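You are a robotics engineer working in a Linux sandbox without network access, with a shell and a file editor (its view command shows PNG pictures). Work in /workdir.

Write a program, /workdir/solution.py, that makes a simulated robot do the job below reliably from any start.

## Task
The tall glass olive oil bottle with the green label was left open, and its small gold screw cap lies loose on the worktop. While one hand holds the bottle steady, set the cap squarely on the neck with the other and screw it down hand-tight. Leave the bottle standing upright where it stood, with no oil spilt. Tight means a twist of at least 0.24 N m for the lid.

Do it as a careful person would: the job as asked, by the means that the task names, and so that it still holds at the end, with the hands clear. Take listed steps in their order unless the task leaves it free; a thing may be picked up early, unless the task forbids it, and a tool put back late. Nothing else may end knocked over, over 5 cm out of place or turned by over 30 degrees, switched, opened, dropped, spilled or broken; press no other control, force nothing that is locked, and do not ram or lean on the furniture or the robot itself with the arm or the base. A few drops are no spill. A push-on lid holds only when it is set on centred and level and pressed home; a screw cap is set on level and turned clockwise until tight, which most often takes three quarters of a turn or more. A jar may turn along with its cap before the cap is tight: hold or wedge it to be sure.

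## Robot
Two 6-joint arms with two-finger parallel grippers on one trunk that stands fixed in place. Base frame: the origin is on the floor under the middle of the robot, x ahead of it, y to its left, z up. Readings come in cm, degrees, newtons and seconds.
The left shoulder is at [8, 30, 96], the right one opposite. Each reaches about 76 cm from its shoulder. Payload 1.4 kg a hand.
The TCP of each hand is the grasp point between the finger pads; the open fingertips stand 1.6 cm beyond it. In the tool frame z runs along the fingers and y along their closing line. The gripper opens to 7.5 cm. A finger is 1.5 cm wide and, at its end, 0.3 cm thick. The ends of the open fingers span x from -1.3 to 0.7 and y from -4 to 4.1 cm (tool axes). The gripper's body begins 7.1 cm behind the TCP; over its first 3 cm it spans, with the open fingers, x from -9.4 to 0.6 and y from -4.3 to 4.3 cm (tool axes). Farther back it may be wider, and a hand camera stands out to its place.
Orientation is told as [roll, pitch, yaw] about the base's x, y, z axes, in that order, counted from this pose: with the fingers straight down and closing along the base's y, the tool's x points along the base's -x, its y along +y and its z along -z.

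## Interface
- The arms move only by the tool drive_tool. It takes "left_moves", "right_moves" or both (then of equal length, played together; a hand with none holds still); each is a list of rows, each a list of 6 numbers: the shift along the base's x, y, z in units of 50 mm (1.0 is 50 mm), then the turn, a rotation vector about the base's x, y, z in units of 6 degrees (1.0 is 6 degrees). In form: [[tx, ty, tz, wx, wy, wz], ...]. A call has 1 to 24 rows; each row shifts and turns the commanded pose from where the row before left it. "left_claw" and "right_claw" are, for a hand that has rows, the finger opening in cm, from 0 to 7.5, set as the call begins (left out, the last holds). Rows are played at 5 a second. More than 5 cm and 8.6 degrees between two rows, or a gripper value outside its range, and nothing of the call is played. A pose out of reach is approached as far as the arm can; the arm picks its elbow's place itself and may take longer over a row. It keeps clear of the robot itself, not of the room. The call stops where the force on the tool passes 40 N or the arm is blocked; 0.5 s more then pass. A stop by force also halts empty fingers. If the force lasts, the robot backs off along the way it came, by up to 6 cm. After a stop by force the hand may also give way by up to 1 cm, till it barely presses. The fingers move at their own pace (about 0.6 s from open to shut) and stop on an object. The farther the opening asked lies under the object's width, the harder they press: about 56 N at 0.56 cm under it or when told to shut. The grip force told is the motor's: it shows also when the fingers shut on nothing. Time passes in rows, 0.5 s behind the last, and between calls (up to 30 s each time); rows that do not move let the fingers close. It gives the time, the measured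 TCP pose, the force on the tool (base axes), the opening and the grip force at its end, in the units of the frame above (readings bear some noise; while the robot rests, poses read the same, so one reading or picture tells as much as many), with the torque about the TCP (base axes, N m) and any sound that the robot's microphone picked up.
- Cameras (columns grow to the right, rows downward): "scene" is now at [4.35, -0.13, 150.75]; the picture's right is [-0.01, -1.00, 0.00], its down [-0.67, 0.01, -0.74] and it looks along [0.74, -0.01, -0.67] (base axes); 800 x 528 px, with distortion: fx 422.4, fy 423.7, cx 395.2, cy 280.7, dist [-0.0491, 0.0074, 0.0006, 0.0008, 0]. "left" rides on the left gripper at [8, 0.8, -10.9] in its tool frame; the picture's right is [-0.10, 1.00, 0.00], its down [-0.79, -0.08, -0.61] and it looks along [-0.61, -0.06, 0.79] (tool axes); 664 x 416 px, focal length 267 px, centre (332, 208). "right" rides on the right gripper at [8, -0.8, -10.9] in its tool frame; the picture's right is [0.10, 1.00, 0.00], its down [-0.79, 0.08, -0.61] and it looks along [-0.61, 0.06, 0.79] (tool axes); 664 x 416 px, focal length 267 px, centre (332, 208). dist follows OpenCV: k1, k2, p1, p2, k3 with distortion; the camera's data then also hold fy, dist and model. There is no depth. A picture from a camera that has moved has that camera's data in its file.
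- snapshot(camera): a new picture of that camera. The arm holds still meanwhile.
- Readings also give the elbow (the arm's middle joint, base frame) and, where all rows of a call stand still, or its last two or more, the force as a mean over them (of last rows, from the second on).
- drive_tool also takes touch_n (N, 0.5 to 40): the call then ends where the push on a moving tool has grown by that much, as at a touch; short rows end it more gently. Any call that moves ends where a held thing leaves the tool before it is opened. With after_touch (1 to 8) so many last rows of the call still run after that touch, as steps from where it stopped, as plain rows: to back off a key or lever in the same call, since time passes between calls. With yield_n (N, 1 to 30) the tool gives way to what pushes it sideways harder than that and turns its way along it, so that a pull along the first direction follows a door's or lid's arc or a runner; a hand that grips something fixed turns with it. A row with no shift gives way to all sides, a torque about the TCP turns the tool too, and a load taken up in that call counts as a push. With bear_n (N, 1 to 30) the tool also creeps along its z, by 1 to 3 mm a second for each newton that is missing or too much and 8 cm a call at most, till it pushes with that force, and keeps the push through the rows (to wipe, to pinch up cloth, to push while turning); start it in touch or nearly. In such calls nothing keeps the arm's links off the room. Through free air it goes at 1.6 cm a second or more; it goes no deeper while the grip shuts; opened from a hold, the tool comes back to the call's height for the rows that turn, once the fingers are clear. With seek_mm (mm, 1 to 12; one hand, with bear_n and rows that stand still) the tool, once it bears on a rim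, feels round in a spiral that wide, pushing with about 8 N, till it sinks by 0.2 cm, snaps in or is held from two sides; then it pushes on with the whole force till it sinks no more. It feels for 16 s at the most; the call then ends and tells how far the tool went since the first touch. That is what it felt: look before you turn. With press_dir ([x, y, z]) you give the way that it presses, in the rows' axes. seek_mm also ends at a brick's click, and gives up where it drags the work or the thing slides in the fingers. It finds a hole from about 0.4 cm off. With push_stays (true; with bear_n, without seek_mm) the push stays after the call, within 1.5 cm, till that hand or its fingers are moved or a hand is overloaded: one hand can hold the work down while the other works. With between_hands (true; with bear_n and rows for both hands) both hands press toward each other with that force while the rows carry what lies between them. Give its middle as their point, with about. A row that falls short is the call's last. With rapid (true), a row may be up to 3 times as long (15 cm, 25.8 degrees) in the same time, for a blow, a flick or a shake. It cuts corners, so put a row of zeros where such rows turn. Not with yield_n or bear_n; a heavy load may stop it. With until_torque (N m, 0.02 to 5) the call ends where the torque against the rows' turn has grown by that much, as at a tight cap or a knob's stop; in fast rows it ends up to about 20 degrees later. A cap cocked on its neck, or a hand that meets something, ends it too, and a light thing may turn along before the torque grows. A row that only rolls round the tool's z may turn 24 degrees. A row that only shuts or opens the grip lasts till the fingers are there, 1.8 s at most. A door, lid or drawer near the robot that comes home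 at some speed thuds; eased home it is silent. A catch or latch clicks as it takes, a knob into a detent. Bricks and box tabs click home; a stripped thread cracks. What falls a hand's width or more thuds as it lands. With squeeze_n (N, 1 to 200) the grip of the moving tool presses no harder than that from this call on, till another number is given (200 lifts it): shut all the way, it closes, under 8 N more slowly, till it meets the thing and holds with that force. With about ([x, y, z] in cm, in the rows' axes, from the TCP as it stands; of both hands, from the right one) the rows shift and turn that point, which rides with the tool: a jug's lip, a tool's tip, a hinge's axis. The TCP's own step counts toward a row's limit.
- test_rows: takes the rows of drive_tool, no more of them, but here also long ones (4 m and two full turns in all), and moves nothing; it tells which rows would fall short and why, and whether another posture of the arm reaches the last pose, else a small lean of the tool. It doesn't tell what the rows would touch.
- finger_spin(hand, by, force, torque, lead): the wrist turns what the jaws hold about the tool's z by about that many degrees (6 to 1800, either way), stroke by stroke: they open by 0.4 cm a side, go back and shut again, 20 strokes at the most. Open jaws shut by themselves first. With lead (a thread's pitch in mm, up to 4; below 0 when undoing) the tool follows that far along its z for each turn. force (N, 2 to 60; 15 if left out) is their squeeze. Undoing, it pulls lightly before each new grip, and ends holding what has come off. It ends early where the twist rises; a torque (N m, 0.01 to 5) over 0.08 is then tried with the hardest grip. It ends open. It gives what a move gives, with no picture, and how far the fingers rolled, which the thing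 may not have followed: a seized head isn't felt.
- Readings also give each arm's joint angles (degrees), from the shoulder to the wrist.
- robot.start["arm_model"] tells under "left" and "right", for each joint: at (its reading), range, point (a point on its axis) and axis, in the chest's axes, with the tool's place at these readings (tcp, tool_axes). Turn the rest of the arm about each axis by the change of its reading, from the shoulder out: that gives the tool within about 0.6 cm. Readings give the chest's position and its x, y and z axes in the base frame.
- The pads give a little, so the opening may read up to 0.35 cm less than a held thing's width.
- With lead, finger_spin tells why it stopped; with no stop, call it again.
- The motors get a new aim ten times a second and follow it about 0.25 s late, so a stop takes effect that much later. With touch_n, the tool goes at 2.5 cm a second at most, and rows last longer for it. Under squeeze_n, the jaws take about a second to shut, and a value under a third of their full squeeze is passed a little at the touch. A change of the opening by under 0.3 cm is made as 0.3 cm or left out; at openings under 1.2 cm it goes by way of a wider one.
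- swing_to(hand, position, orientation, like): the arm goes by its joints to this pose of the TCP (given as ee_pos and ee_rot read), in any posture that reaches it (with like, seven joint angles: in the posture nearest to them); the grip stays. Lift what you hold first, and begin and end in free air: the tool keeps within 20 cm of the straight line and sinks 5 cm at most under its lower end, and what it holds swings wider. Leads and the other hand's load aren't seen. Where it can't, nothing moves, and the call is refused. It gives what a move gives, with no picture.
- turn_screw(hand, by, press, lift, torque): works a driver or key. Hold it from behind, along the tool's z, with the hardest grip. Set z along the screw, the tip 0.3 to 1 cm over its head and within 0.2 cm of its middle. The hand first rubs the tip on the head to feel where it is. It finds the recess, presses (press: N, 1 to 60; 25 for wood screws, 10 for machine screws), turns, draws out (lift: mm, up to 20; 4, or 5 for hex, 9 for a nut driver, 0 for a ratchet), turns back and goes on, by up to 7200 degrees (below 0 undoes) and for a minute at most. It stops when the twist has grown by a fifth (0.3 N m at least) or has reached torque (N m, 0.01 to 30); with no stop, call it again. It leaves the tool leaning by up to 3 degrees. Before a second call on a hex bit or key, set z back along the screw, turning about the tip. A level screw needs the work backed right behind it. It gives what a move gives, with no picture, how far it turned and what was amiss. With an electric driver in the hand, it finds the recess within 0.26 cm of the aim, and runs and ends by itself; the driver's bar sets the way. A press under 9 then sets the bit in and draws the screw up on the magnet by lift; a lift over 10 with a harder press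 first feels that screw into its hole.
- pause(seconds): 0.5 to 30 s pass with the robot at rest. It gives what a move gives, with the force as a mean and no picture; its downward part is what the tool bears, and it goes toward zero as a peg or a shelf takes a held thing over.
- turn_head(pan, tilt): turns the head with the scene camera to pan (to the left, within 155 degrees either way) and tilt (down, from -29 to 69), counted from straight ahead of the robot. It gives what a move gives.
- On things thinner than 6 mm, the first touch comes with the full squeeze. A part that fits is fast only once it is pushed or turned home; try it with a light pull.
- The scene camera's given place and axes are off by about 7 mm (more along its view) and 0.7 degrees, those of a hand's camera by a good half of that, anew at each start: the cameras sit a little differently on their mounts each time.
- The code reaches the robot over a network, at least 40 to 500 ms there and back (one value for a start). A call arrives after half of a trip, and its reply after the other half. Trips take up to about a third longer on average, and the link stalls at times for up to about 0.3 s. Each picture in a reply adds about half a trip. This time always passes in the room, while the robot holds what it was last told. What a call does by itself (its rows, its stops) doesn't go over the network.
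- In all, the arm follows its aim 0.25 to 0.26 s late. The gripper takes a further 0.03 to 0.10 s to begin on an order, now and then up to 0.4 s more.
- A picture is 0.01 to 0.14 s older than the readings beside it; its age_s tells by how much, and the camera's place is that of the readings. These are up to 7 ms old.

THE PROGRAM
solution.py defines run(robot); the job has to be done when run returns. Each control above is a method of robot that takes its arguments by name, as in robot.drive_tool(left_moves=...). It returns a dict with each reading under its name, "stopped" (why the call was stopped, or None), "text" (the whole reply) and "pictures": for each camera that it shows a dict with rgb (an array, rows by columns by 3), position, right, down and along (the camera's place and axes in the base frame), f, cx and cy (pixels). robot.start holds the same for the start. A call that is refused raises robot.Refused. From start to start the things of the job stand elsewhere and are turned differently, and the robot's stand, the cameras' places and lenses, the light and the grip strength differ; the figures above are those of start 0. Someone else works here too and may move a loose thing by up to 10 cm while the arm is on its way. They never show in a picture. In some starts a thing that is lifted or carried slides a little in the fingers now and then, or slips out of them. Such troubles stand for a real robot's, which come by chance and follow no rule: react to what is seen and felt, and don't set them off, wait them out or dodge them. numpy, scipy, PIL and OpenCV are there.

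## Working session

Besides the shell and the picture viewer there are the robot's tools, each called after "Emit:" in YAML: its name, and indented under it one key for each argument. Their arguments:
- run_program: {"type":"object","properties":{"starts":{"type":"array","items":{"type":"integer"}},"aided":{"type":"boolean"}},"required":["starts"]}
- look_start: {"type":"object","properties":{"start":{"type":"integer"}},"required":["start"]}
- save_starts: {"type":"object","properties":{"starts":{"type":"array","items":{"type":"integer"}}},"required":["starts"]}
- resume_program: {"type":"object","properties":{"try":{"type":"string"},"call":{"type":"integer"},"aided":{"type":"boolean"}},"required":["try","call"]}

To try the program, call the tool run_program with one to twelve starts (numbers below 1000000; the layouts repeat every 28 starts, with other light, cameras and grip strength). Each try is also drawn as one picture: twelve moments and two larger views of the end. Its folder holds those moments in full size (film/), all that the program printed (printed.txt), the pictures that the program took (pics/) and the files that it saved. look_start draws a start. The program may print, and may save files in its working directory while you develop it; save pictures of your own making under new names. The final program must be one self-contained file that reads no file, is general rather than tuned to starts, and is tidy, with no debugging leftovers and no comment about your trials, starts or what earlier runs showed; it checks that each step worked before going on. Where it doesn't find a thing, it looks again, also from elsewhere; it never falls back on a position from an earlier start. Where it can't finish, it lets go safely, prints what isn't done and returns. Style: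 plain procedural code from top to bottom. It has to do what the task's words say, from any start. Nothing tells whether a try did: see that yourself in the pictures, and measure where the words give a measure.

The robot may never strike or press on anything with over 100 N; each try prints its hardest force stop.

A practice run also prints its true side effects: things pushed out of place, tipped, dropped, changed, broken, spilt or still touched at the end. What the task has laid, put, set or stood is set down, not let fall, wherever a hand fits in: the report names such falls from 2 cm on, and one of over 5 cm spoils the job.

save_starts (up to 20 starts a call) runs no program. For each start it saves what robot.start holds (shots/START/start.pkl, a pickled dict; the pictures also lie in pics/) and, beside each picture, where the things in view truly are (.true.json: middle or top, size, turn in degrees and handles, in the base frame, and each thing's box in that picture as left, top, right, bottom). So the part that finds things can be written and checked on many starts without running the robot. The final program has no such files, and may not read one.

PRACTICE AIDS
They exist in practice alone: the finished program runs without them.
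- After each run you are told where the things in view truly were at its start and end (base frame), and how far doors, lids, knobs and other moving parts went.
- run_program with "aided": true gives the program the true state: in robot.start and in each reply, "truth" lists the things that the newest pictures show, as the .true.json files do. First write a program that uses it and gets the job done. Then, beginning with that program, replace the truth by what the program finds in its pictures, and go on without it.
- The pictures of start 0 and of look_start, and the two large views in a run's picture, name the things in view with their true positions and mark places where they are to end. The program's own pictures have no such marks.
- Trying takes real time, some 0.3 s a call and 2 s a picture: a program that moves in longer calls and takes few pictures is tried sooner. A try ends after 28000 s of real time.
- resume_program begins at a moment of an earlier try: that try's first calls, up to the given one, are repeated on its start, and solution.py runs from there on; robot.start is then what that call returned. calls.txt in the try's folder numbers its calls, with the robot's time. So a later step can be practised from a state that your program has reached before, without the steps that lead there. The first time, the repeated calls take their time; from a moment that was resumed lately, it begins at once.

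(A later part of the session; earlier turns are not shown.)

```bash
cd /workdir/dev; wc -l src/*.py *.py; cat build.sh; cat src/a_model.py
```

```text
   278 src/a_model.py
   332 src/b_vision.py
   151 src/c_motion.py
   226 src/d_job.py
    41 an1.py
    33 an2.py
    48 an3.py
    13 an4.py
    13 an5.py
    22 an6.py
    24 an7.py
    13 an8.py
   115 base.py
    24 cam.py
    24 e1.py
    37 e2.py
    23 e3.py
    25 e4.py
    15 e5.py
    44 hooks.py
    34 kin.py
     6 ld.py
    43 mock.py
     9 mont.py
    17 ov.py
    19 t1.py
    14 t10.py
    21 t11.py
    22 t12.py
    20 t13.py
    19 t14.py
    28 t15.py
    11 t16.py
     9 t2.py
    26 t3.py
    27 t4.py
    17 t5.py
    51 t6.py
    32 t7.py
    20 t8.py
    14 t9.py
    38 vp.py
    18 x1.py
     9 x2.py
     8 xlib.py
  2033 total
#!/bin/bash
# build.sh [extra files...] : dev build with hooks
cd /workdir/dev; cat src/a_model.py src/b_vision.py src/c_motion.py src/d_job.py "$@" ov.py hooks.py > ../solution.py; python3 -m py_compile ../solution.py
"""Set the loose screw cap on the olive oil bottle and screw it hand-tight.

The neck is too high for a hand from above, so the cap is taken from the side
with a level hand and turned in strokes about its own axis while the other hand
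holds the bottle. The arms' readings are a few degrees off, so a Kalman filter
learns the arms' errors and the places of the things from every picture.

Lengths are in cm, angles in degrees, forces in N and torques in N m.
"""
import itertools

import cv2
import numpy as np
from scipy.spatial.transform import Rotation

UP = np.array([0.0, 0.0, 1.0])
OTHER = {"left": "right", "right": "left"}

# The things. Heights count from the worktop.
WORKTOP_HEIGHT, NEAREST_EDGE = 91.0, 42.0
BOTTLE_HALF_WIDTH, BOTTLE_HEIGHT = 3.1, 28.8
LABEL_HALF_WIDTH, LABEL_HALF_HEIGHT, LABEL_MIDDLE = 2.545, 6.775, 10.0
CAP_RADIUS, CAP_HEIGHT, CAP_SKIRT = 1.525, 2.0, 0.45

# The arms.
JOINTS = [0, 1, 3, 4, 5, 6]
LEAST_ELBOW = 24.0
BACKLASH = np.array([0.14, 0.0, 0.0, 0.0, 0.05, 0.0])
FRICTION = np.array([0.2, 0.7, 0.6, 0.5, 0.3, 0.25]) + BACKLASH
LINK_WEIGHTS = np.array([12.8, 9.8, 5.9, 8.8])
OPEN = 7.5
FINGER = np.array([[-3.62, 3.84, -2.11], [-1.68, 3.7, 0.03], [-0.43, 3.7, 1.43], [0.61, 3.69, 1.43],
                   [0.7, 3.94, 1.43], [0.7, 4.42, -1.25], [0.7, 5.51, -3.88]])

# The work.
SPOT_DEPTH, HOLD_HEIGHT = 4.5, 3.0
CARRY_SQUEEZE, HOLD_SQUEEZE = 25, 45

# What the filter estimates, each with its first guess and spread.
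ARM_UNKNOWNS = {
    "offset": ([0.0] * 6, [0.4, 0.8, 0.8, 3.5, 1.5, 3.0]),
    "sag": ([0.03, 0.06, 0.3], [0.04, 0.08, 0.3]),
    "play": ([0.0] * 6, [0.08, 0.1, 0.15, 0.3, 0.25, 0.25]),
    "base shift": ([0.0] * 3, [0.2] * 3),
    "camera turn": ([0.0] * 3, [0.3] * 3),
    "camera shift": ([0.0] * 3, [0.4, 0.25, 0.45]),
}
UNKNOWNS = {f"{side} {name}": guess for side in OTHER for name, guess in ARM_UNKNOWNS.items()}
UNKNOWNS.update({
    "room yaw": ([0.0], [3.0]),
    "worktop": ([WORKTOP_HEIGHT], [0.5]),
    "bottle": ([0.0] * 3, [100.0, 100.0, 45.0]),
    "lean": ([0.0] * 3, [0.05] * 3),
    "cap": ([0.0] * 2, [100.0] * 2),
    "held cap": ([0.0] * 4, [0.3, 0.1, 0.3, 2.0]),
})
ENDS = np.cumsum([len(guess) for guess, _ in UNKNOWNS.values()])
PART = {name: slice(end - len(UNKNOWNS[name][0]), end) for name, end in zip(UNKNOWNS, ENDS)}


class Trouble(Exception):
    """The job cannot go on."""


# ---------------------------------------------------------------- geometry

def turn(vector):
    return cv2.Rodrigues(np.radians(np.asarray(vector, float)))[0]


def turn_vector(matrix):
    return Rotation.from_matrix(matrix).as_rotvec(degrees=True)


def unit(vectors):
    return vectors / np.linalg.norm(vectors, axis=-1, keepdims=True)


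def heading(yaw):
    return turn(UP * yaw)[:, 0]


def yaw_of(vector):
    return np.degrees(np.arctan2(vector[1], vector[0]))


def hand_axes(yaw, tilt):
    """Tool axes with the fingers pointing along yaw, tilt below level, closing level."""
    return turn(UP * yaw) @ turn([0, tilt - 90, 0]) @ np.diag([-1.0, 1.0, -1.0])


def slopes(function, values, step=1e-3):
    """Value and Jacobian of a function."""
    value = function(values)
    changed = [function(values + step * row) for row in np.eye(len(values))]
    return value, (np.array(changed) - value).T / step


# ---------------------------------------------------------------- arm model

def chain(arm, joints):
    """Tool position and axes, and each joint's point and axis, of the flawless arm."""
    axes, origin = arm["chest axes"], arm["chest"]
    points, hinges = np.empty((6, 3)), np.empty((6, 3))
    for i, (point, hinge) in enumerate(zip(arm["points"], arm["hinges"])):
        points[i], hinges[i] = origin + axes @ point, axes @ hinge
        axes = axes @ turn(hinge * (joints[i] - arm["at"][i]))
        origin = points[i] - axes @ point
    return origin + axes @ arm["tcp"], axes @ arm["tool axes"], points, hinges


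def jacobian(arm, joints):
    """Tool motion (cm, degrees) for each degree of each joint."""
    position, _, points, hinges = chain(arm, joints)
    return np.vstack([np.radians(np.cross(hinges, position - points)).T, hinges.T])


def gravity_torques(arm, joints):
    _, axes, points, hinges = chain(arm, joints)
    middles = np.array([(points[1] + points[2]) / 2, (points[2] + points[3]) / 2,
                        points[4], points[5] + 2 * axes[:, 2]])
    moments = [LINK_WEIGHTS[i:] @ (middles[i:] - points[i + 1]) / 100 for i in range(3)]
    return np.sum(np.cross(moments, -UP) * hinges[1:4], axis=1)


def tool_pose(job, side, joints=None, state=None):
    """Where the tool truly is at these joint readings."""
    arm = job[side]
    joints = arm["joints"] if joints is None else joints
    state = job["state"] if state is None else state
    offset, sag = state[PART[side + " offset"]], state[PART[side + " sag"]]
    bent = joints + offset + state[PART[side + " play"]]
    bent[1:4] += sag * gravity_torques(arm, joints)
    position, axes = chain(arm, bent)[:2]
    # At the arm's rest the position reads true in spite of the joints' errors.
    at_rest = arm["rest slope"] @ offset + arm["rest slope"][:, 1:4] @ (sag * arm["rest torques"])
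    return position - at_rest + state[PART[side + " base shift"]], axes


def solve(job, side, pose, joints=None, free=np.ones(6), turn_weight=0.3):
    """Joint readings that bring the tool nearest to a true pose, and how far it stays off."""
    arm = job[side]
    joints = arm["joints"] if joints is None else joints
    weights = np.array([1, 1, 1] + [turn_weight] * 3)
    for _ in range(40):
        position, axes = tool_pose(job, side, joints)
        error = weights * np.r_[pose[0] - position, turn_vector(pose[1] @ axes.T)]
        slope = weights[:, None] * jacobian(arm, joints) * free
        for _ in range(2):
            step = np.linalg.solve(slope.T @ slope + 1e-5 * np.eye(6), slope.T @ error)
            slope = slope * np.where(step > 0, joints < arm["limits"][1], joints > arm["limits"][0])
        moved = np.clip(joints + step / max(1, np.abs(step).max() / 20), *arm["limits"])
        if np.abs(moved - joints).max() < 0.003:
            break
        joints = moved
    return joints, np.linalg.norm(error)


def note_joints(job, side, joints, position, axes):
    """Take in rounded joint readings, refined by the tool pose that was read with them."""
    arm = job[side]
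    model_position, model_axes = chain(arm, joints)[:2]
    weights = np.array([3.0, 3.0, 3.0, 1.0, 1.0, 1.0])
    slope = weights[:, None] * jacobian(arm, joints)
    error = weights * np.r_[position - model_position, turn_vector(axes @ model_axes.T)]
    joints = joints + np.linalg.solve(slope.T @ slope + 0.3 * np.eye(6), slope.T @ error)
    fade(job, side + " play", np.exp(-np.linalg.norm(joints - arm["motors"]) / 80))
    arm["motors"], arm["joints"] = joints, np.clip(arm["joints"], joints - BACKLASH, joints + BACKLASH)


def read_pose(reply, side):
    axes = Rotation.from_euler("xyz", reply[side + "_ee_rot"], degrees=True).as_matrix()
    return np.array(reply[side + "_ee_pos"], float), axes @ np.diag([-1.0, 1.0, -1.0])


def note_reply(job, reply):
    job["reply"] = reply
    for side in OTHER:
        joints = np.array(reply[side + "_joint angles"], float)[JOINTS]
        note_joints(job, side, joints, *read_pose(reply, side))


def picture_axes(picture):
    axes = np.array([picture["right"], picture["down"], picture["along"]], float).T
    return Rotation.from_matrix(axes).as_matrix()


def new_job(robot):
    start = robot.start
    job = {"robot": robot, "reply": start, "edge": NEAREST_EDGE, "calibrated": [],
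           "state": np.concatenate([guess for guess, _ in UNKNOWNS.values()]),
           "covariance": np.diag(np.concatenate([spread for _, spread in UNKNOWNS.values()]) ** 2)}
    for side in OTHER:
        model = start["arm_model"][side]
        at = np.array(model["at"], float)[JOINTS]
        limits = np.array(model["range"], float)[JOINTS].T + [[2.0], [-2.0]]
        limits[0, 2] = LEAST_ELBOW
        arm = {"at": at, "limits": limits, "motors": at, "joints": at, "aim": at,
               "points": np.array(model["point"], float)[JOINTS],
               "hinges": unit(np.array(model["axis"], float)[JOINTS]),
               "tcp": np.array(model["tcp"], float),
               "tool axes": Rotation.from_matrix(np.array(model["tool_axes"]).T).as_matrix(),
               "chest": np.array(start["chest position"], float),
               "chest axes": np.array(start["chest axes"], float).T}
        arm["rest slope"], arm["rest torques"] = jacobian(arm, at)[:3], gravity_torques(arm, at)
        position, axes = chain(arm, at)[:2]
        picture = start["pictures"][side]
        arm["camera place"] = axes.T @ (picture["position"] - position)
        arm["camera axes"] = axes.T @ picture_axes(picture)
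        job[side] = arm
    return job


# ---------------------------------------------------------------- Kalman filter

def known(job, name):
    return job["state"][PART[name]].copy()


def fade(job, name, keep):
    """Let a part of the state drift back toward its first guess."""
    part = PART[name]
    job["state"][part] *= keep
    job["covariance"][part, :] *= keep
    job["covariance"][:, part] *= keep
    job["covariance"][part, part] += np.diag(np.square(UNKNOWNS[name][1])) * (1 - keep ** 2)


def forget(job, name, guess):
    """Start a part of the state afresh."""
    fade(job, name, 0.0)
    job["state"][PART[name]] = guess


def loosen(job, name, spread, guess=None):
    """Allow for a part of the state having changed."""
    part = PART[name]
    job["covariance"][part, part] += np.diag(np.square(spread))
    if guess is not None:
        job["state"][part] = guess


def observe(job, misfit, noise, most_surprise=5.0):
    """Update the state so that misfit(state) nears zero, unless that is too unlikely."""
    prior, covariance = job["state"], job["covariance"]
    state = prior
    for _ in range(2):
        value, slope = slopes(misfit, state)
        gain = np.linalg.solve(slope @ covariance @ slope.T + noise, slope @ covariance).T
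        state = prior - gain @ (value + slope @ (prior - state))
    if (state - prior) @ np.linalg.solve(covariance, state - prior) > most_surprise ** 2:
        return False
    rest = np.eye(len(state)) - gain @ slope
    job["state"], job["covariance"] = state, rest @ covariance @ rest.T + gain @ noise @ gain.T
    return True


def label_place(state):
    """The bottle's axis at the height of the label's middle, and the bottle's yaw."""
    x, y, yaw = state[PART["bottle"]]
    return np.array([x, y, state[PART["worktop"]][0] + LABEL_MIDDLE, yaw])


def mouth_place(state):
    x, y, _ = state[PART["bottle"]]
    return np.array([x, y, state[PART["worktop"]][0] + BOTTLE_HEIGHT]) + state[PART["lean"]]


def cap_place(state):
    return np.r_[state[PART["cap"]], state[PART["worktop"]] + CAP_HEIGHT / 2]


def held_cap_place(job, side, state):
    """The held cap's middle, and the tilt of the hand at which the cap is level."""
    position, axes = tool_pose(job, side, state=state)
    held = state[PART["held cap"]]
    return np.r_[position + axes @ held[:3], held[3]]
```

```bash
cd /workdir/dev; cat src/b_vision.py
```

```text
# ---------------------------------------------------------------- cameras

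def camera_pose(job, view, state=None):
    """Where a view's camera is: in the base frame, or in the tool frame for a view without joints."""
    if view["name"] == "scene":
        return view["pose"]
    side = view["name"]
    state = job["state"] if state is None else state
    position, axes = (np.zeros(3), np.eye(3)) if view["joints"] is None else tool_pose(job, side, view["joints"], state)
    place = job[side]["camera place"] + state[PART[side + " camera shift"]]
    return (position + axes @ place,
            axes @ turn(state[PART[side + " camera turn"]]) @ job[side]["camera axes"])


def project(view, camera, points):
    """Pixels of points; what lies behind or far beside the camera lands outside the picture."""
    local = (points - camera[0]) @ camera[1]
    x, y = np.moveaxis(np.clip(local[..., :2] / np.maximum(local[..., 2:], 1e-3), -1.6, 1.6), -1, 0)
    k1, k2, p1, p2, k3 = view["distortion"]
    square = x * x + y * y
    scale = 1 + square * (k1 + square * (k2 + square * k3))
    bent = np.stack([x * scale + 2 * p1 * x * y + p2 * (square + 2 * x * x),
                     y * scale + 2 * p2 * x * y + p1 * (square + 2 * y * y)], axis=-1)
    return bent * np.diag(view["lens"])[:2] + view["lens"][:2, 2]


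def rays(view, pixels):
    """Unit rays through pixels, in the camera's axes."""
    flat = cv2.undistortPoints(np.array(pixels, float).reshape(-1, 1, 2), view["lens"], view["distortion"])
    return unit(np.c_[flat[:, 0], np.ones(len(flat))])


def sample(image, pixels):
    """Image values at a table of pixels, NaN outside the picture."""
    return np.concatenate([
        cv2.remap(image, pixels[first:first + 30000].astype(np.float32), None, cv2.INTER_LINEAR,
                  borderMode=cv2.BORDER_CONSTANT, borderValue=np.nan)
        for first in range(0, len(pixels), 30000)])


def new_view(name, picture):
    red, green, blue = np.moveaxis(
        np.log(cv2.GaussianBlur(picture["rgb"].astype(np.float32), (0, 0), 0.7) + 8), -1, 0)
    return {"name": name, "rgb": picture["rgb"],
            "lens": np.array([[picture["f"], 0, picture["cx"]],
                              [0, picture.get("fy", picture["f"]), picture["cy"]], [0, 0, 1.0]]),
            "distortion": np.array(picture.get("dist", np.zeros(5)), float),
            "dark": -(red + green + blue) / 3,
            "green": np.minimum(green - red, 2 * (green - blue) + 0.2),
            "gold": green - blue - 2 * np.maximum(red - green - 0.45, 0) - 2 * np.maximum(green - red, 0),
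            "glass": green - (red + blue) / 2}


def hide_hand(job, view):
    """Blank out the part of a hand camera's picture that the hand itself fills."""
    side = view["name"]
    half = job["reply"][side + "_grip_width"] / 2
    finger = np.array([[0.7, half - 0.3, 2.1], [0.7, half + 0.7, 2.1], [0.7, half + 2.3, -6.6], [-4, half - 0.3, -6.6]])
    body = np.array([[0.7, -6, -6.2], [0.7, 6, -6.2], [0.7, 4, -11], [0.7, -4, -11]])
    position, axes = tool_pose(job, side)
    for corners in (finger, finger * [1, -1, 1], body):
        pixels = project(view, camera_pose(job, view), position + corners @ axes.T).astype(np.int32)
        for colour in ("green", "glass"):
            cv2.fillConvexPoly(view[colour], pixels, np.nan)


def room_axes(view, guess):
    """The camera's axes in the room's frame, from the room's upright and level edges.

    Returns the axes and their covariance, or None where the picture has too few edges.
    """
    lines = cv2.createLineSegmentDetector().detect(cv2.cvtColor(view["rgb"], cv2.COLOR_RGB2GRAY))[0]
    if lines is None:
        return None
    lines = lines.reshape(-1, 4).astype(float)
    lengths = np.linalg.norm(lines[:, 2:] - lines[:, :2], axis=1)
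    keep = (lengths > 14) & np.isfinite(sample(view["green"], (lines[:, None, :2] + lines[:, None, 2:]) / 2))[:, 0]
    if keep.sum() < 8:
        return None
    lines, lengths = lines[keep], lengths[keep]
    normals = unit(np.cross(rays(view, lines[:, :2]), rays(view, lines[:, 2:])))
    steps = np.arange(-9, 9.1, 1.5)
    grid = np.array(np.meshgrid(steps, steps, steps)).reshape(3, -1).T
    tried = Rotation.from_rotvec(grid, degrees=True).as_matrix() @ guess
    axes = tried[(np.exp(-(np.abs(tried @ normals.T).min(axis=1) / 0.02) ** 2) @ lengths).argmax()]
    for width in (0.03, 0.02, 0.015, 0.01, 0.01, 0.007, 0.007, 0.007):
        turned = normals @ axes.T
        nearest = np.eye(3)[np.abs(turned).argmin(axis=1)]
        error, slope = np.sum(turned * nearest, axis=1), np.radians(np.cross(turned, nearest))
        spread = np.hypot(width, 0.3 / lengths)
        weighted = slope.T * lengths / 40 / spread ** 2 / (1 + (error / spread) ** 2) ** 2
        covariance = np.linalg.inv(weighted @ slope + 0.03 * np.eye(3))
        axes = turn(-covariance @ weighted @ error) @ axes
    return axes, covariance


def take_in(job, name, picture):
    """Make a view of a picture and learn from it how its camera is turned."""
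    view = new_view(name, picture)
    position, axes = np.array(picture["position"], float), picture_axes(picture)
    if name == "scene":
        view["pose"] = position, axes
    else:
        arm = job[name]
        tool_axes = axes @ arm["camera axes"].T
        note_joints(job, name, arm["motors"], position - tool_axes @ arm["camera place"], tool_axes)
        view["joints"] = arm["joints"]
        if name not in job["calibrated"] and job["reply"][name + "_grip_width"] > OPEN - 0.1:
            sight_fingers(job, view)
        hide_hand(job, view)
        if position[2] < WORKTOP_HEIGHT + 12 and axes[2, 2] < 0.3 and position[0] > job["edge"] - 12:
            return view     # the worktop fills the picture, and its grain is no guide

    def axes_in_room(state):
        return turn(-UP * state[PART["room yaw"]]) @ camera_pose(job, view, state)[1]

    seen = room_axes(view, axes_in_room(job["state"]))
    if seen is not None:
        noise = seen[1] + np.eye(3) * (0.6 if name == "scene" else 0.12) ** 2
        view["levelled"] = observe(job, lambda state: turn_vector(axes_in_room(state) @ seen[0].T), noise)
        if name == "scene" and view["levelled"]:
            view["pose"] = position, turn(UP * known(job, "room yaw")) @ seen[0]
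    return view


def look(job, name):
    return take_in(job, name, job["robot"].snapshot(camera=name)["pictures"][name])


# ---------------------------------------------------------------- outlines
# An outline is a row of points on a thing's rim as seen from the eye, with the
# rim's direction at each point and a point inside.

def label_outline(place, eye):
    facing = heading(place[3])
    middle, across = place[:3] - BOTTLE_HALF_WIDTH * facing, np.cross(UP, facing)
    points, directions = [], []
    for sign in (-1, 1):
        for share in np.linspace(-0.92, 0.92, 16):
            points.append(sign * LABEL_HALF_WIDTH * across + share * LABEL_HALF_HEIGHT * UP)
            directions.append(UP)
        for share in np.linspace(-0.8, 0.8, 8):
            points.append(share * LABEL_HALF_WIDTH * across + sign * LABEL_HALF_HEIGHT * UP)
            directions.append(across)
    return middle + points, np.array(directions), middle


def fingers_outline(place, eye):
    """The two open fingers, in the tool frame."""
    points, directions = [], []
    for corners in (FINGER, FINGER * [1, -1, 1]):
        for first, second, count in zip(corners, corners[1:], (5, 5, 4, 2, 6, 6)):
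            points += [first + (second - first) * share for share in (np.arange(count) + 0.5) / count]
            directions += [unit(second - first)] * count
    points = np.array(points)
    inside = np.c_[np.full(len(points), 0.6), np.sign(points[:, 1]) * 3.9, points[:, 2] - 0.6]
    return place + points, np.array(directions), place + inside


def round_outline(middle, axis, eye, flanks, ends):
    """Outline of a round thing; flanks and ends are (height, radius), ends below and above the middle."""
    height_of_eye = (eye - middle) @ axis
    toward = eye - middle - height_of_eye * axis
    distance = np.linalg.norm(toward)
    toward, across = toward / distance, np.cross(axis, toward) / distance
    points, directions = [], []
    for height, radius in flanks:
        near = radius / distance
        for sign in (-1, 1):
            points.append(height * axis + radius * (near * toward + sign * np.sqrt(1 - near ** 2) * across))
            directions.append(axis)
    for height, radius in ends:
        front = 1 if (height_of_eye - height) * height < 0 else -1
        for angle in np.radians(np.linspace(-60, 60, 11)):
            points.append(height * axis + radius * (front * np.cos(angle) * toward + np.sin(angle) * across))
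            directions.append(np.cos(angle) * across - front * np.sin(angle) * toward)
    return middle + points, np.array(directions), middle


def cap_outline(place, eye, axis=UP):
    flanks = [(height, CAP_RADIUS) for height in np.linspace(-0.8, 0.7, 7)]
    return round_outline(place, axis, eye, flanks, [(-CAP_HEIGHT / 2, CAP_RADIUS), (CAP_HEIGHT / 2, CAP_RADIUS - 0.1)])


def outline_pixels(view, camera, outline, place):
    """Pixels of an outline and its outward normals in the picture."""
    points, directions, inside = outline(place, camera[0])
    pixels = project(view, camera, points)
    normals = unit(project(view, camera, points + 0.01 * directions) - pixels + 1e-12)[:, ::-1] * [1, -1]
    outward = np.sum(normals * (pixels - project(view, camera, inside)), axis=1) > 0
    return pixels, np.where(outward[:, None], normals, -normals)


def search(job, view, colour, outline, places, margin):
    """The best of many places for a thing that has more of a colour than what lies round it."""
    camera = camera_pose(job, view)
    middle = places.mean(axis=0)
    points, _, inside = outline(middle, camera[0])
    spokes = (points - inside)[::2]
    middles = inside + (places - middle)[:, None, :3]
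    within, beyond = [sample(view[colour], project(view, camera, middles + spokes + step * unit(spokes)))
                      for step in (-margin, margin)]
    contrast = np.nan_to_num(np.clip(within - beyond, -0.4, 0.4))
    score = contrast.mean(axis=1) - 0.5 * contrast.std(axis=1)
    return places[score.argmax()]


def profiles(image, pixels, normals, offsets):
    """Image values across an outline, smoothed along it."""
    along = normals[:, ::-1] * [1, -1]
    return sum(sample(image, (pixels + shift * along)[:, None] + offsets[:, None] * normals[:, None])
               for shift in (-1, 0, 1)) / 3


def half_way(view, pixels, normals):
    """How far outward of the pixels the colour is half way between inside and outside."""
    offsets = np.linspace(-2.5, 2.5, 21)
    colours = profiles(view["rgb"].astype(np.float32), pixels, normals, offsets)
    change = np.diff(colours, axis=1)
    rise = np.nan_to_num(np.sum(change * change.sum(axis=1, keepdims=True), axis=2))
    peak = np.maximum(rise - 0.4 * rise.max(axis=1, keepdims=True), 0)
    return peak @ (offsets[1:] - 0.125) / (peak.sum(axis=1) + 1e-9)


def trace(job, view, colour, outline, place, spread, least_step, reaches=(8, 5, 3, 2, 2)):
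    """Fit an outline to where a colour ends. Returns the place and the edge points that agree."""
    camera, guess = camera_pose(job, view), np.array(place, float)
    for reach in reaches:
        pixels, normals = outline_pixels(view, camera, outline, place)
        offsets = np.arange(-reach - 1.5, reach + 1.6, 0.25)
        values = profiles(view[colour], pixels, normals, offsets)
        visible = np.isfinite(values).all(axis=1)
        steps, offsets = np.nan_to_num(values[:, :-12] - values[:, 12:]), offsets[6:-6]
        best = (steps * (1 - 0.3 * (offsets / reach) ** 2)).argmax(axis=1)
        strong = visible & (steps[np.arange(len(best)), best] > least_step)
        edges = pixels + offsets[best, None] * normals
        edges = edges + half_way(view, edges, normals)[:, None] * normals

        def misfit(place):
            return np.sum((project(view, camera, outline(place, camera[0])[0]) - edges) * normals, axis=1)

        error, slope = slopes(misfit, place)
        change, prior = np.zeros(len(place)), np.diag(1 / np.square(spread))
        for width in (reach, reach / 2, reach / 3, reach / 3):
            weighted = slope.T * strong / (1 + ((error + slope @ change) / width) ** 2) ** 2
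            change = -np.linalg.solve(weighted @ slope + prior, weighted @ error + prior @ (place - guess))
        place = place + change
    good = strong & (np.abs(error + slope @ change) < 1.2)
    return {"place": place, "edges": edges, "normals": normals, "good": good,
            "share": good.sum() / max(visible.sum(), 0.6 * len(good))}


def learn(job, view, outline, traced, place_in):
    """Hand a traced outline to the filter; place_in(state) is where the state puts the thing."""
    good = traced["good"]
    edges, normals = traced["edges"][good], traced["normals"][good]

    def misfit(state):
        camera = camera_pose(job, view, state)
        points = outline(place_in(state), camera[0])[0][good]
        return np.sum((project(view, camera, points) - edges) * normals, axis=1)

    if view["name"] == "scene":
        return observe(job, lambda state: (place_in(state) - traced["place"])[:2], np.eye(2) * 2.0 ** 2)
    return observe(job, misfit, np.eye(len(edges)) + 0.5 ** 2 * normals @ normals.T + 0.3 ** 2)


def grid_round(middle, *steps):
    return middle + np.array(np.meshgrid(*steps)).reshape(len(steps), -1).T


def sight_fingers(job, view):
    """Learn where a camera sits on its hand from the open, black fingers."""
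    view = dict(view, joints=None)
    traced = trace(job, view, "dark", fingers_outline, np.zeros(3), [0.5] * 3, 0.12, (16, 10, 6, 3, 2, 2))
    if traced["share"] > 0.78 and learn(job, view, fingers_outline, traced, lambda state: np.zeros(3)):
        job["calibrated"].append(view["name"])


def sight_bottle(job, view, middle=None, reach=12.0):
    """Find the bottle by its green label within reach of a point, or of where it was."""
    last = label_place(job["state"])
    place = np.r_[last[:2] if middle is None else middle, last[2:]]
    for span, step in ((reach, 1.0), (1.2, 0.3)):
        steps = np.arange(-span, span + 0.01, step)
        places = grid_round(place, steps, steps, np.arange(-2, 3) * step, [0])
        place = search(job, view, "green", label_outline, places, 0.3 + step / 2)
    traced = trace(job, view, "green", label_outline, place, [3, 3, 3, 30], 0.1)
    if traced["share"] < 0.6:
        return False
    if middle is None and learn(job, view, label_outline, traced, label_place):
        return True
    loosen(job, "bottle", [10, 10, 20], traced["place"][[0, 1, 3]])
    return learn(job, view, label_outline, traced, label_place)


def sight_cap(job, view, middle=None, reach=12.0):
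    """Find the gold cap on the worktop within reach of a point, or of where it was."""
    last = cap_place(job["state"])
    place = np.r_[last[:2] if middle is None else middle, last[2]]
    for span, step in ((reach, 0.5), (0.6, 0.15)):
        steps = np.arange(-span, span + 0.01, step)
        places = grid_round(place, steps, steps, np.arange(-2, 3) * step)
        places = places[np.linalg.norm(places[:, :2] - known(job, "bottle")[:2], axis=1) > 4.5]
        if len(places) == 0:
            return False
        place = search(job, view, "gold", cap_outline, places, 0.25 + step / 2)
    traced = trace(job, view, "gold", cap_outline, place, [1, 1, 1], 0.1, (4, 3, 2, 2))
    if traced["share"] < 0.6:
        return False
    if middle is None and learn(job, view, cap_outline, traced, cap_place):
        return True
    loosen(job, "cap", [10, 10], traced["place"][:2])
    return learn(job, view, cap_outline, traced, cap_place)


def sight_edge(job, view):
    """How far along the room's x the worktop's lit top ends, in front of the cap; or None."""
    ahead, cap = heading(known(job, "room yaw")[0]), cap_place(job["state"])
    depths, widths = np.arange(-1.0, 30.0, 0.1), np.arange(-12.0, 12.0, 0.3)
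    points = cap - CAP_HEIGHT / 2 * UP - depths[:, None, None] * ahead + widths[:, None] * np.cross(UP, ahead)
    strip = sample(view["dark"], project(view, camera_pose(job, view), points))
    drops = strip[8:] - strip[:-8]
    seen = np.isfinite(drops).sum(axis=1) > 25
    drop = np.zeros(len(drops))
    drop[seen] = np.nanmedian(drops[seen], axis=1)
    if drop.max() < 0.15:
        return None
    first = np.argmax(drop > 0.15)
    return cap @ ahead - depths[first + drop[first:first + 8].argmax() + 4]
```

```bash
cd /workdir/dev; cat src/c_motion.py
```

```text
# ---------------------------------------------------------------- room to move

def hand_balls(pose, opening):
    """Balls that cover a hand: their middles and radii. The first two are the fingertips."""
    half = opening / 2
    balls = np.array([[-0.3, -half, 0.6, 1.0], [-0.3, half, 0.6, 1.0],
                      [-1.5, -half - 0.3, -3.5, 1.8], [-1.5, half + 0.3, -3.5, 1.8],
                      [-4.4, -1.5, -10.0, 5.0], [-4.4, 1.5, -10.0, 5.0], [-6.0, 0.0, -17.0, 5.5],
                      [4.5, 0.0, -11.5, 1.3], [8.5, 0.0, -11.5, 1.9]])
    return pose[0] + balls[:, :3] @ pose[1].T, balls[:, 3]


def bottle_room(job, pose, opening=OPEN):
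    middles, radii = hand_balls(pose, opening)
    height = middles[:, 2] - known(job, "worktop")
    aside = np.linalg.norm(middles[:, :2] - known(job, "bottle")[:2], axis=1)
    body = np.hypot(np.maximum(aside - 4.2, 0), np.maximum(height - 22, 0))
    neck = np.hypot(np.maximum(aside - 1.5, 0), np.maximum(height - BOTTLE_HEIGHT, 0))
    return (np.minimum(body, neck) - radii).min()


def worktop_room(job, pose, first_ball=0):
    middles, radii = hand_balls(pose, OPEN)
    before = job["edge"] - middles @ heading(known(job, "room yaw")[0])
    above = middles[:, 2] - known(job, "worktop")
    outside = np.where((before > 0) & (above > 0), np.hypot(before, above), np.maximum(before, above))
    return (outside - radii)[first_ball:].min()


def hands_room(pose, other_pose):
    (middles, radii), (others, other_radii) = hand_balls(pose, OPEN), hand_balls(other_pose, OPEN)
    return (np.linalg.norm(middles[:, None] - others, axis=2) - radii[:, None] - other_radii).min()


def room(job, side, pose):
    return min(bottle_room(job, pose), worktop_room(job, pose), hands_room(pose, tool_pose(job, OTHER[side])))


def outward(job, side, point):
    """The yaw from the shoulder to a point."""
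    return yaw_of(point - chain(job[side], job[side]["joints"])[2][0])


def reaches(job, side, *poses):
    return all(solve(job, side, pose)[1] < 0.05 for pose in poses)


# ---------------------------------------------------------------- moving

def line(start, end, step):
    """Poses on the straight way from one pose to another, step cm or twice as many degrees apart."""
    shift, swing = end[0] - start[0], turn_vector(end[1] @ start[1].T)
    count = int(max(np.linalg.norm(shift), np.linalg.norm(swing) / 2) / step) + 1
    return [(start[0] + shift * share, turn(swing * share) @ start[1])
            for share in np.arange(1, count + 1) / count]


def drive(job, side, aims, **options):
    """Send an arm's motors through these aims. Returns why it was stopped, or None."""
    arm, rows = job[side], []
    position, axes = chain(arm, arm["aim"])[:2]
    for aim in aims:
        next_position, next_axes = chain(arm, aim)[:2]
        row = np.r_[(next_position - position) / 5, turn_vector(next_axes @ axes.T) / 6]
        parts = int(max(np.linalg.norm(row[:3]) / 0.9, np.linalg.norm(row[3:]) / 1.35)) + 1
        rows += [(row / parts).tolist()] * parts
        position, axes = next_position, next_axes
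    for first in range(0, len(rows), 24):
        reply = job["robot"].drive_tool(**{side + "_moves": rows[first:first + 24]}, **options)
        note_reply(job, reply)
        stopped = reply["stopped"] or next((key for key in reply if "as far as" in key), None)
        if stopped:
            arm["aim"] = arm["motors"]
            return stopped
    arm["aim"] = aims[-1]
    return None


def follow(job, side, poses, push=np.zeros(6), **options):
    """Lead the tool through true poses, with each motor aimed ahead by its friction."""
    arm = job[side]
    goal, aims = arm["joints"], []
    lead = np.clip(arm["aim"] - arm["joints"] - push, -FRICTION, FRICTION)
    for pose in poses:
        last, goal = goal, solve(job, side, pose, goal)[0]
        lead = np.clip(lead + 5 * (goal - last), -FRICTION, FRICTION)
        aims.append(goal + lead + push)
    return drive(job, side, aims + aims[-1:], **options)


def pose_error(pose, goal):
    return np.linalg.norm(goal[0] - pose[0]), np.linalg.norm(turn_vector(goal[1] @ pose[1].T))


def settle(job, side, pose, tolerance=0.15):
    """Nudge the motors till the tool rests at the pose. Returns how far it stays off."""
    arm = job[side]
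    for attempt in range(7):
        miss, askew = pose_error(tool_pose(job, side), pose)
        if attempt == 6 or miss < tolerance and askew < 1.5:
            return miss
        # Shoulder and elbow stick and jump, so they are left alone where the other joints will do.
        for free in ([1, 0, 0, 1, 1, 1], [1, 0, 1, 1, 1, 1], [1, 1, 1, 1, 1, 1]):
            goal = solve(job, side, pose, free=np.array(free), turn_weight=0.05)[0]
            miss, askew = pose_error(tool_pose(job, side, goal), pose)
            if miss < 0.7 * tolerance and askew < 1.2:
                break
        error = goal - arm["joints"]
        way, lag = np.sign(error), arm["aim"] - arm["joints"]
        aim = arm["joints"] + error + way * np.clip(way * lag, 0.8 * FRICTION, 2.5 * FRICTION)
        aim = np.where(np.abs(error) > 0.1 * FRICTION, aim, arm["aim"])
        drive(job, side, [(arm["aim"] + aim) / 2, aim, aim])


def go(job, side, pose, step=2.5):
    stopped = follow(job, side, line(tool_pose(job, side), pose, step))
    if stopped and "left the tool" not in stopped:
        raise Trouble(f"the {side} arm was stopped on its way: {stopped}")


def travel(job, side, pose):
    """Go to a pose in free air: straight if there is room, else drawn back and raised on the way."""
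    start = tool_pose(job, side)
    needed = min(3.0, room(job, side, start) - 0.1, room(job, side, pose) - 0.1)
    back_start, back_end = (heading(outward(job, side, end[0])) for end in (start, pose))
    routes = [[pose]]
    for back, rise in ((0, 5), (6, 5), (12, 5), (18, 8)):
        leave = start[0] - back * back_start + rise * UP, start[1]
        arrive = pose[0] - back * back_end + rise * UP, pose[1]
        routes += [[leave, pose], [arrive, pose], [leave, arrive, pose]]
    best, best_room = None, -np.inf
    for route in routes:
        poses = [step for a, b in zip([start] + route, route) for step in line(a, b, 2.5)]
        least = min(room(job, side, step) for step in poses)
        if least > best_room and reaches(job, side, *route[:-1]):
            best, best_room = route, least
            if least >= needed:
                break
    if best_room < min(needed, 1.0) - 0.5:
        raise Trouble(f"the {side} hand has no free way")
    for waypoint in best:
        go(job, side, waypoint)


def grip(job, side, opening, squeeze=None):
    """Set the fingers, let them get there and return the opening that they reached."""
    options = {side + "_claw": opening} if squeeze is None else {side + "_claw": opening, "squeeze_n": squeeze}
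    drive(job, side, [job[side]["aim"]] * (6 if squeeze else 3), **options)
    return job["reply"][side + "_grip_width"]
```

```bash
cd /workdir/dev; cat src/d_job.py
```

```text
# ---------------------------------------------------------------- finding the things

def park_pose(side, yaw=10, tilt=60):
    sign = 1 if side == "left" else -1
    return np.array([36.0, 28.0 * sign, 105.0]), hand_axes(-yaw * sign, tilt)


def views_round(job):
    """Pictures of the worktop from more and more places."""
    yield look(job, "scene")
    for side in OTHER:
        for yaw in (40, 10):
            travel(job, side, park_pose(side, yaw, 35))
            yield look(job, side)
        travel(job, side, park_pose(side))
    if "head pan, tilt" in job["robot"].start:
        for pan in (25, -25, 0):
            job["robot"].turn_head(pan=pan, tilt=42)
            yield look(job, "scene")


def find_things(job):
    found_bottle = False
    for view in views_round(job):
        found_bottle = found_bottle or sight_bottle(job, view, [62.0, 0.0], 30)
        if found_bottle and sight_cap(job, view, known(job, "bottle")[:2], 26):
            job["edge"] = sight_edge(job, view) or job["edge"]
            return
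    raise Trouble("the cap is nowhere to be seen" if found_bottle else "the bottle is nowhere to be seen")


def survey(job, side):
    """Show a hand's camera the bottle, the cap and the worktop's edge from nearby."""
    label = label_place(job["state"])[:3]
    yaw = outward(job, side, label)
    for back, rise, tilt in ((20, 5, 32), (17, 7, 38), (23, 3, 28), (14, 9, 42)):
        pose = label - back * heading(yaw) + rise * UP, hand_axes(yaw, tilt)
        if not reaches(job, side, pose):
            continue
        travel(job, side, pose)
        view = look(job, side)
        if sight_bottle(job, view):
            sight_cap(job, view)
            job["edge"] = sight_edge(job, view) or job["edge"]
            return
    raise Trouble(f"the {side} hand's camera does not find the bottle")


# ---------------------------------------------------------------- planning the grips

def stroke_range(job, side, tilt):
    """The least and the greatest yaw at which a hand of this tilt reaches the cap on the neck."""
    mouth = mouth_place(job["state"])
    straight = outward(job, side, mouth)
    yaws = [yaw for yaw in straight + np.arange(-30, 31, 5)
            if reaches(job, side, (mouth + 0.5 * UP, hand_axes(yaw, tilt)))]
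    return (min(yaws), max(yaws)) if yaws else (straight, straight)


def plan_capper(job):
    """The hand that screws the cap on, and its tilt."""
    side = "left" if known(job, "bottle")[1] > 2.5 else "right"
    for least_range in (49, 39, 24):
        for tilt in (3, 0, 7, -3, 11, -6):
            if np.ptp(stroke_range(job, side, tilt)) > least_range:
                return side, tilt
    raise Trouble("the bottle's neck is out of reach")


def grip_pose(cap, yaw, tilt, short):
    """The pose that takes the cap by its flanks, short of its axis, with the fingers just clear of the worktop."""
    slant = np.radians(tilt)
    height = 0.3 + 0.7 * np.cos(slant) + max(1.45 * np.sin(slant), -SPOT_DEPTH * np.sin(slant))
    return cap + (max(height, 1.3) - CAP_HEIGHT / 2) * UP - short * heading(yaw), hand_axes(yaw, tilt)


def plan_grip(job, side, cap, tilts, shorts=(0.0,)):
    """The roomiest yaw, tilt and shortness at which a hand can take or leave the cap, or None."""
    straight, choices = outward(job, side, cap), []
    for tilt, aside, short in itertools.product(tilts, (0, 10, -10, 20, -20, 30, -30), shorts):
        pose = grip_pose(cap, straight + aside, tilt, short)
        free = min(worktop_room(job, pose, 7), bottle_room(job, pose) - 0.5)
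        if free > 0.7:
            worth = min(free, 2.5) - short - abs(aside) / 50 - abs(tilt - tilts[0]) / 50
            choices.append((worth, pose, (straight + aside, tilt, short)))
    for _, pose, way in sorted(choices, key=lambda choice: -choice[0]):
        if reaches(job, side, (pose[0] + 1.5 * UP + 0.3 * heading(way[0]), pose[1]), pose):
            return way
    return None


def plan_fetch(job, capper, tilt):
    """A hand, the way it takes the cap, and the pose in which it leaves it near the worktop's edge."""
    cap, ahead = cap_place(job["state"]), heading(known(job, "room yaw")[0])
    across = np.cross(UP, ahead)
    beside = (cap[:2] - known(job, "bottle")[:2]) @ across[:2]
    near_edge = cap + (job["edge"] + SPOT_DEPTH - cap @ ahead) * ahead
    offsets = sorted(np.sign(beside) * np.arange(11, 24, 2.0), key=lambda offset: abs(offset - beside))
    spots = [near_edge + (offset - beside) * across for offset in offsets]
    for side in sorted(OTHER, reverse=bool(beside < 0)):
        take = plan_grip(job, side, cap, (40, 45, 50, 60, 35, 30, 25), (0.3, 0.7))
        for spot in spots if take else []:
            leave = plan_grip(job, side, spot, take[1:2], take[2:])
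            if leave and plan_grip(job, capper, spot, [tilt]):
                return side, take, grip_pose(spot, *leave)
    raise Trouble("the cap is out of reach")


# ---------------------------------------------------------------- taking the cap

def holds_cap(job, side):
    return 2.7 < job["reply"][side + "_grip_width"] < 3.5


def take_cap(job, side, yaw, tilt, short):
    """Close in on the cap under the hand's camera and grip it. False if it is not where it was."""
    ahead, planned = heading(yaw), cap_place(job["state"])
    looking = hand_axes(yaw, max(tilt, 30))
    for back, rise in ((7, 7), (2.5, 3.2)):
        travel(job, side, (cap_place(job["state"]) - back * ahead + rise * UP, looking))
        if not sight_cap(job, look(job, side)) or np.linalg.norm(cap_place(job["state"]) - planned) > 2.5:
            return False
    pose = grip_pose(cap_place(job["state"]), yaw, tilt, short)
    before = pose[0] - 2.0 * pose[1][:, 2] + 1.0 * UP, pose[1]
    go(job, side, before, 1.5)
    go(job, side, pose, 0.6)
    settle(job, side, pose)
    grip(job, side, 0.0, CARRY_SQUEEZE)
    loosen(job, "cap", [0.7, 0.7])
    position, axes = tool_pose(job, side)
    held = np.r_[axes.T @ (cap_place(job["state"]) - position) * [1, 0, 1], -np.degrees(np.arcsin(axes[2, 2]))]
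    forget(job, "held cap", held)
    return holds_cap(job, side)


def back_off(job, side, back=6.0, rise=0.0):
    """Open the fingers and draw them straight back."""
    grip(job, side, OPEN)
    position, axes = tool_pose(job, side)
    go(job, side, (position - back * axes[:, 2] + rise * UP, axes), 1.5)


def fetch_cap(job, capper, tilt):
    """Move the cap to the worktop's edge, where a level hand has room for its camera."""
    side, take, leave = plan_fetch(job, capper, tilt)
    if take_cap(job, side, *take):
        position, axes = tool_pose(job, side)
        leave = np.r_[leave[0][:2], position[2]], leave[1]
        go(job, side, (position + 1.2 * UP, axes), 0.6)
        go(job, side, (leave[0] + 1.2 * UP, leave[1]), 1.5)
        go(job, side, leave, 0.4)
        settle(job, side, leave)
        if holds_cap(job, side):
            loosen(job, "cap", [0.5, 0.5], held_cap_place(job, side, job["state"])[:2])
    back_off(job, side, 4.0, 2.0)
    if side != capper:
        travel(job, side, park_pose(side))


def pick_up_cap(job):
    """Get the cap into a level hand. Returns that hand."""
    for _ in range(6):
        side, tilt = plan_capper(job)
        way = plan_grip(job, side, cap_place(job["state"]), [tilt])
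        if way is None:
            fetch_cap(job, side, tilt)
        elif take_cap(job, side, *way):
            return side
        else:
            back_off(job, side, 4.0, 2.0)
    raise Trouble("the cap could not be gripped")


# ---------------------------------------------------------------- holding the bottle

def plan_hold(job, side):
    label = label_place(job["state"])
    inward = np.sign(outward(job, side, label[:3]) - label[3])
    for askew, short in ((0, 0.5), (0, 1.0), (4, 1.0), (8, 1.0), (10, 1.5), (12, 2.0)):
        yaw = label[3] + inward * askew
        pose = label[:3] + (HOLD_HEIGHT - LABEL_MIDDLE) * UP - short * heading(yaw), hand_axes(yaw, 0)
        if reaches(job, side, (pose[0] + 0.3 * heading(yaw), pose[1])):
            return pose
    raise Trouble("the bottle is out of the other hand's reach")


def hold_bottle(job, side):
    for _ in range(4):
        planned = known(job, "bottle")
        for back in (14.0, 8.0):
            position, axes = plan_hold(job, side)
            travel(job, side, (position - back * axes[:, 2] + 5 * UP, axes))
            if not sight_bottle(job, look(job, side)) or np.linalg.norm((known(job, "bottle") - planned)[:2]) > 2:
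                survey(job, side)
                break
        else:
            position, axes = plan_hold(job, side)
            go(job, side, (position - 5.5 * axes[:, 2], axes), 1.5)
            settle(job, side, (position - 5.5 * axes[:, 2], axes))
            go(job, side, (position, axes), 1.0)
            settle(job, side, (position, axes))
            if 5.8 < grip(job, side, 0.0, HOLD_SQUEEZE) < 6.9:
                return
            back_off(job, side, 8.0)
    raise Trouble("the bottle could not be gripped")


# ---------------------------------------------------------------- setting the cap on

def cap_pose(job, middle, yaw):
    """The pose of the hand that holds the cap level with its middle at a point."""
    held = known(job, "held cap")
    axes = hand_axes(yaw, held[3])
    return middle - axes @ held[:3], axes


def lift_cap(job, side):
    """Carry the cap up, and wait beside the neck."""
    position, axes = tool_pose(job, side)
    mouth = mouth_place(job["state"])
    yaw = outward(job, side, mouth)
    aside = unit((position - mouth) @ np.cross(UP, heading(yaw)) * np.cross(UP, heading(yaw)))
    go(job, side, (position + 2 * UP, axes), 0.7)
    go(job, side, (np.r_[position[:2], mouth[2] + 2.0], axes))
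    go(job, side, cap_pose(job, mouth + 7 * aside + 4 * UP - 2 * heading(yaw), yaw))
```

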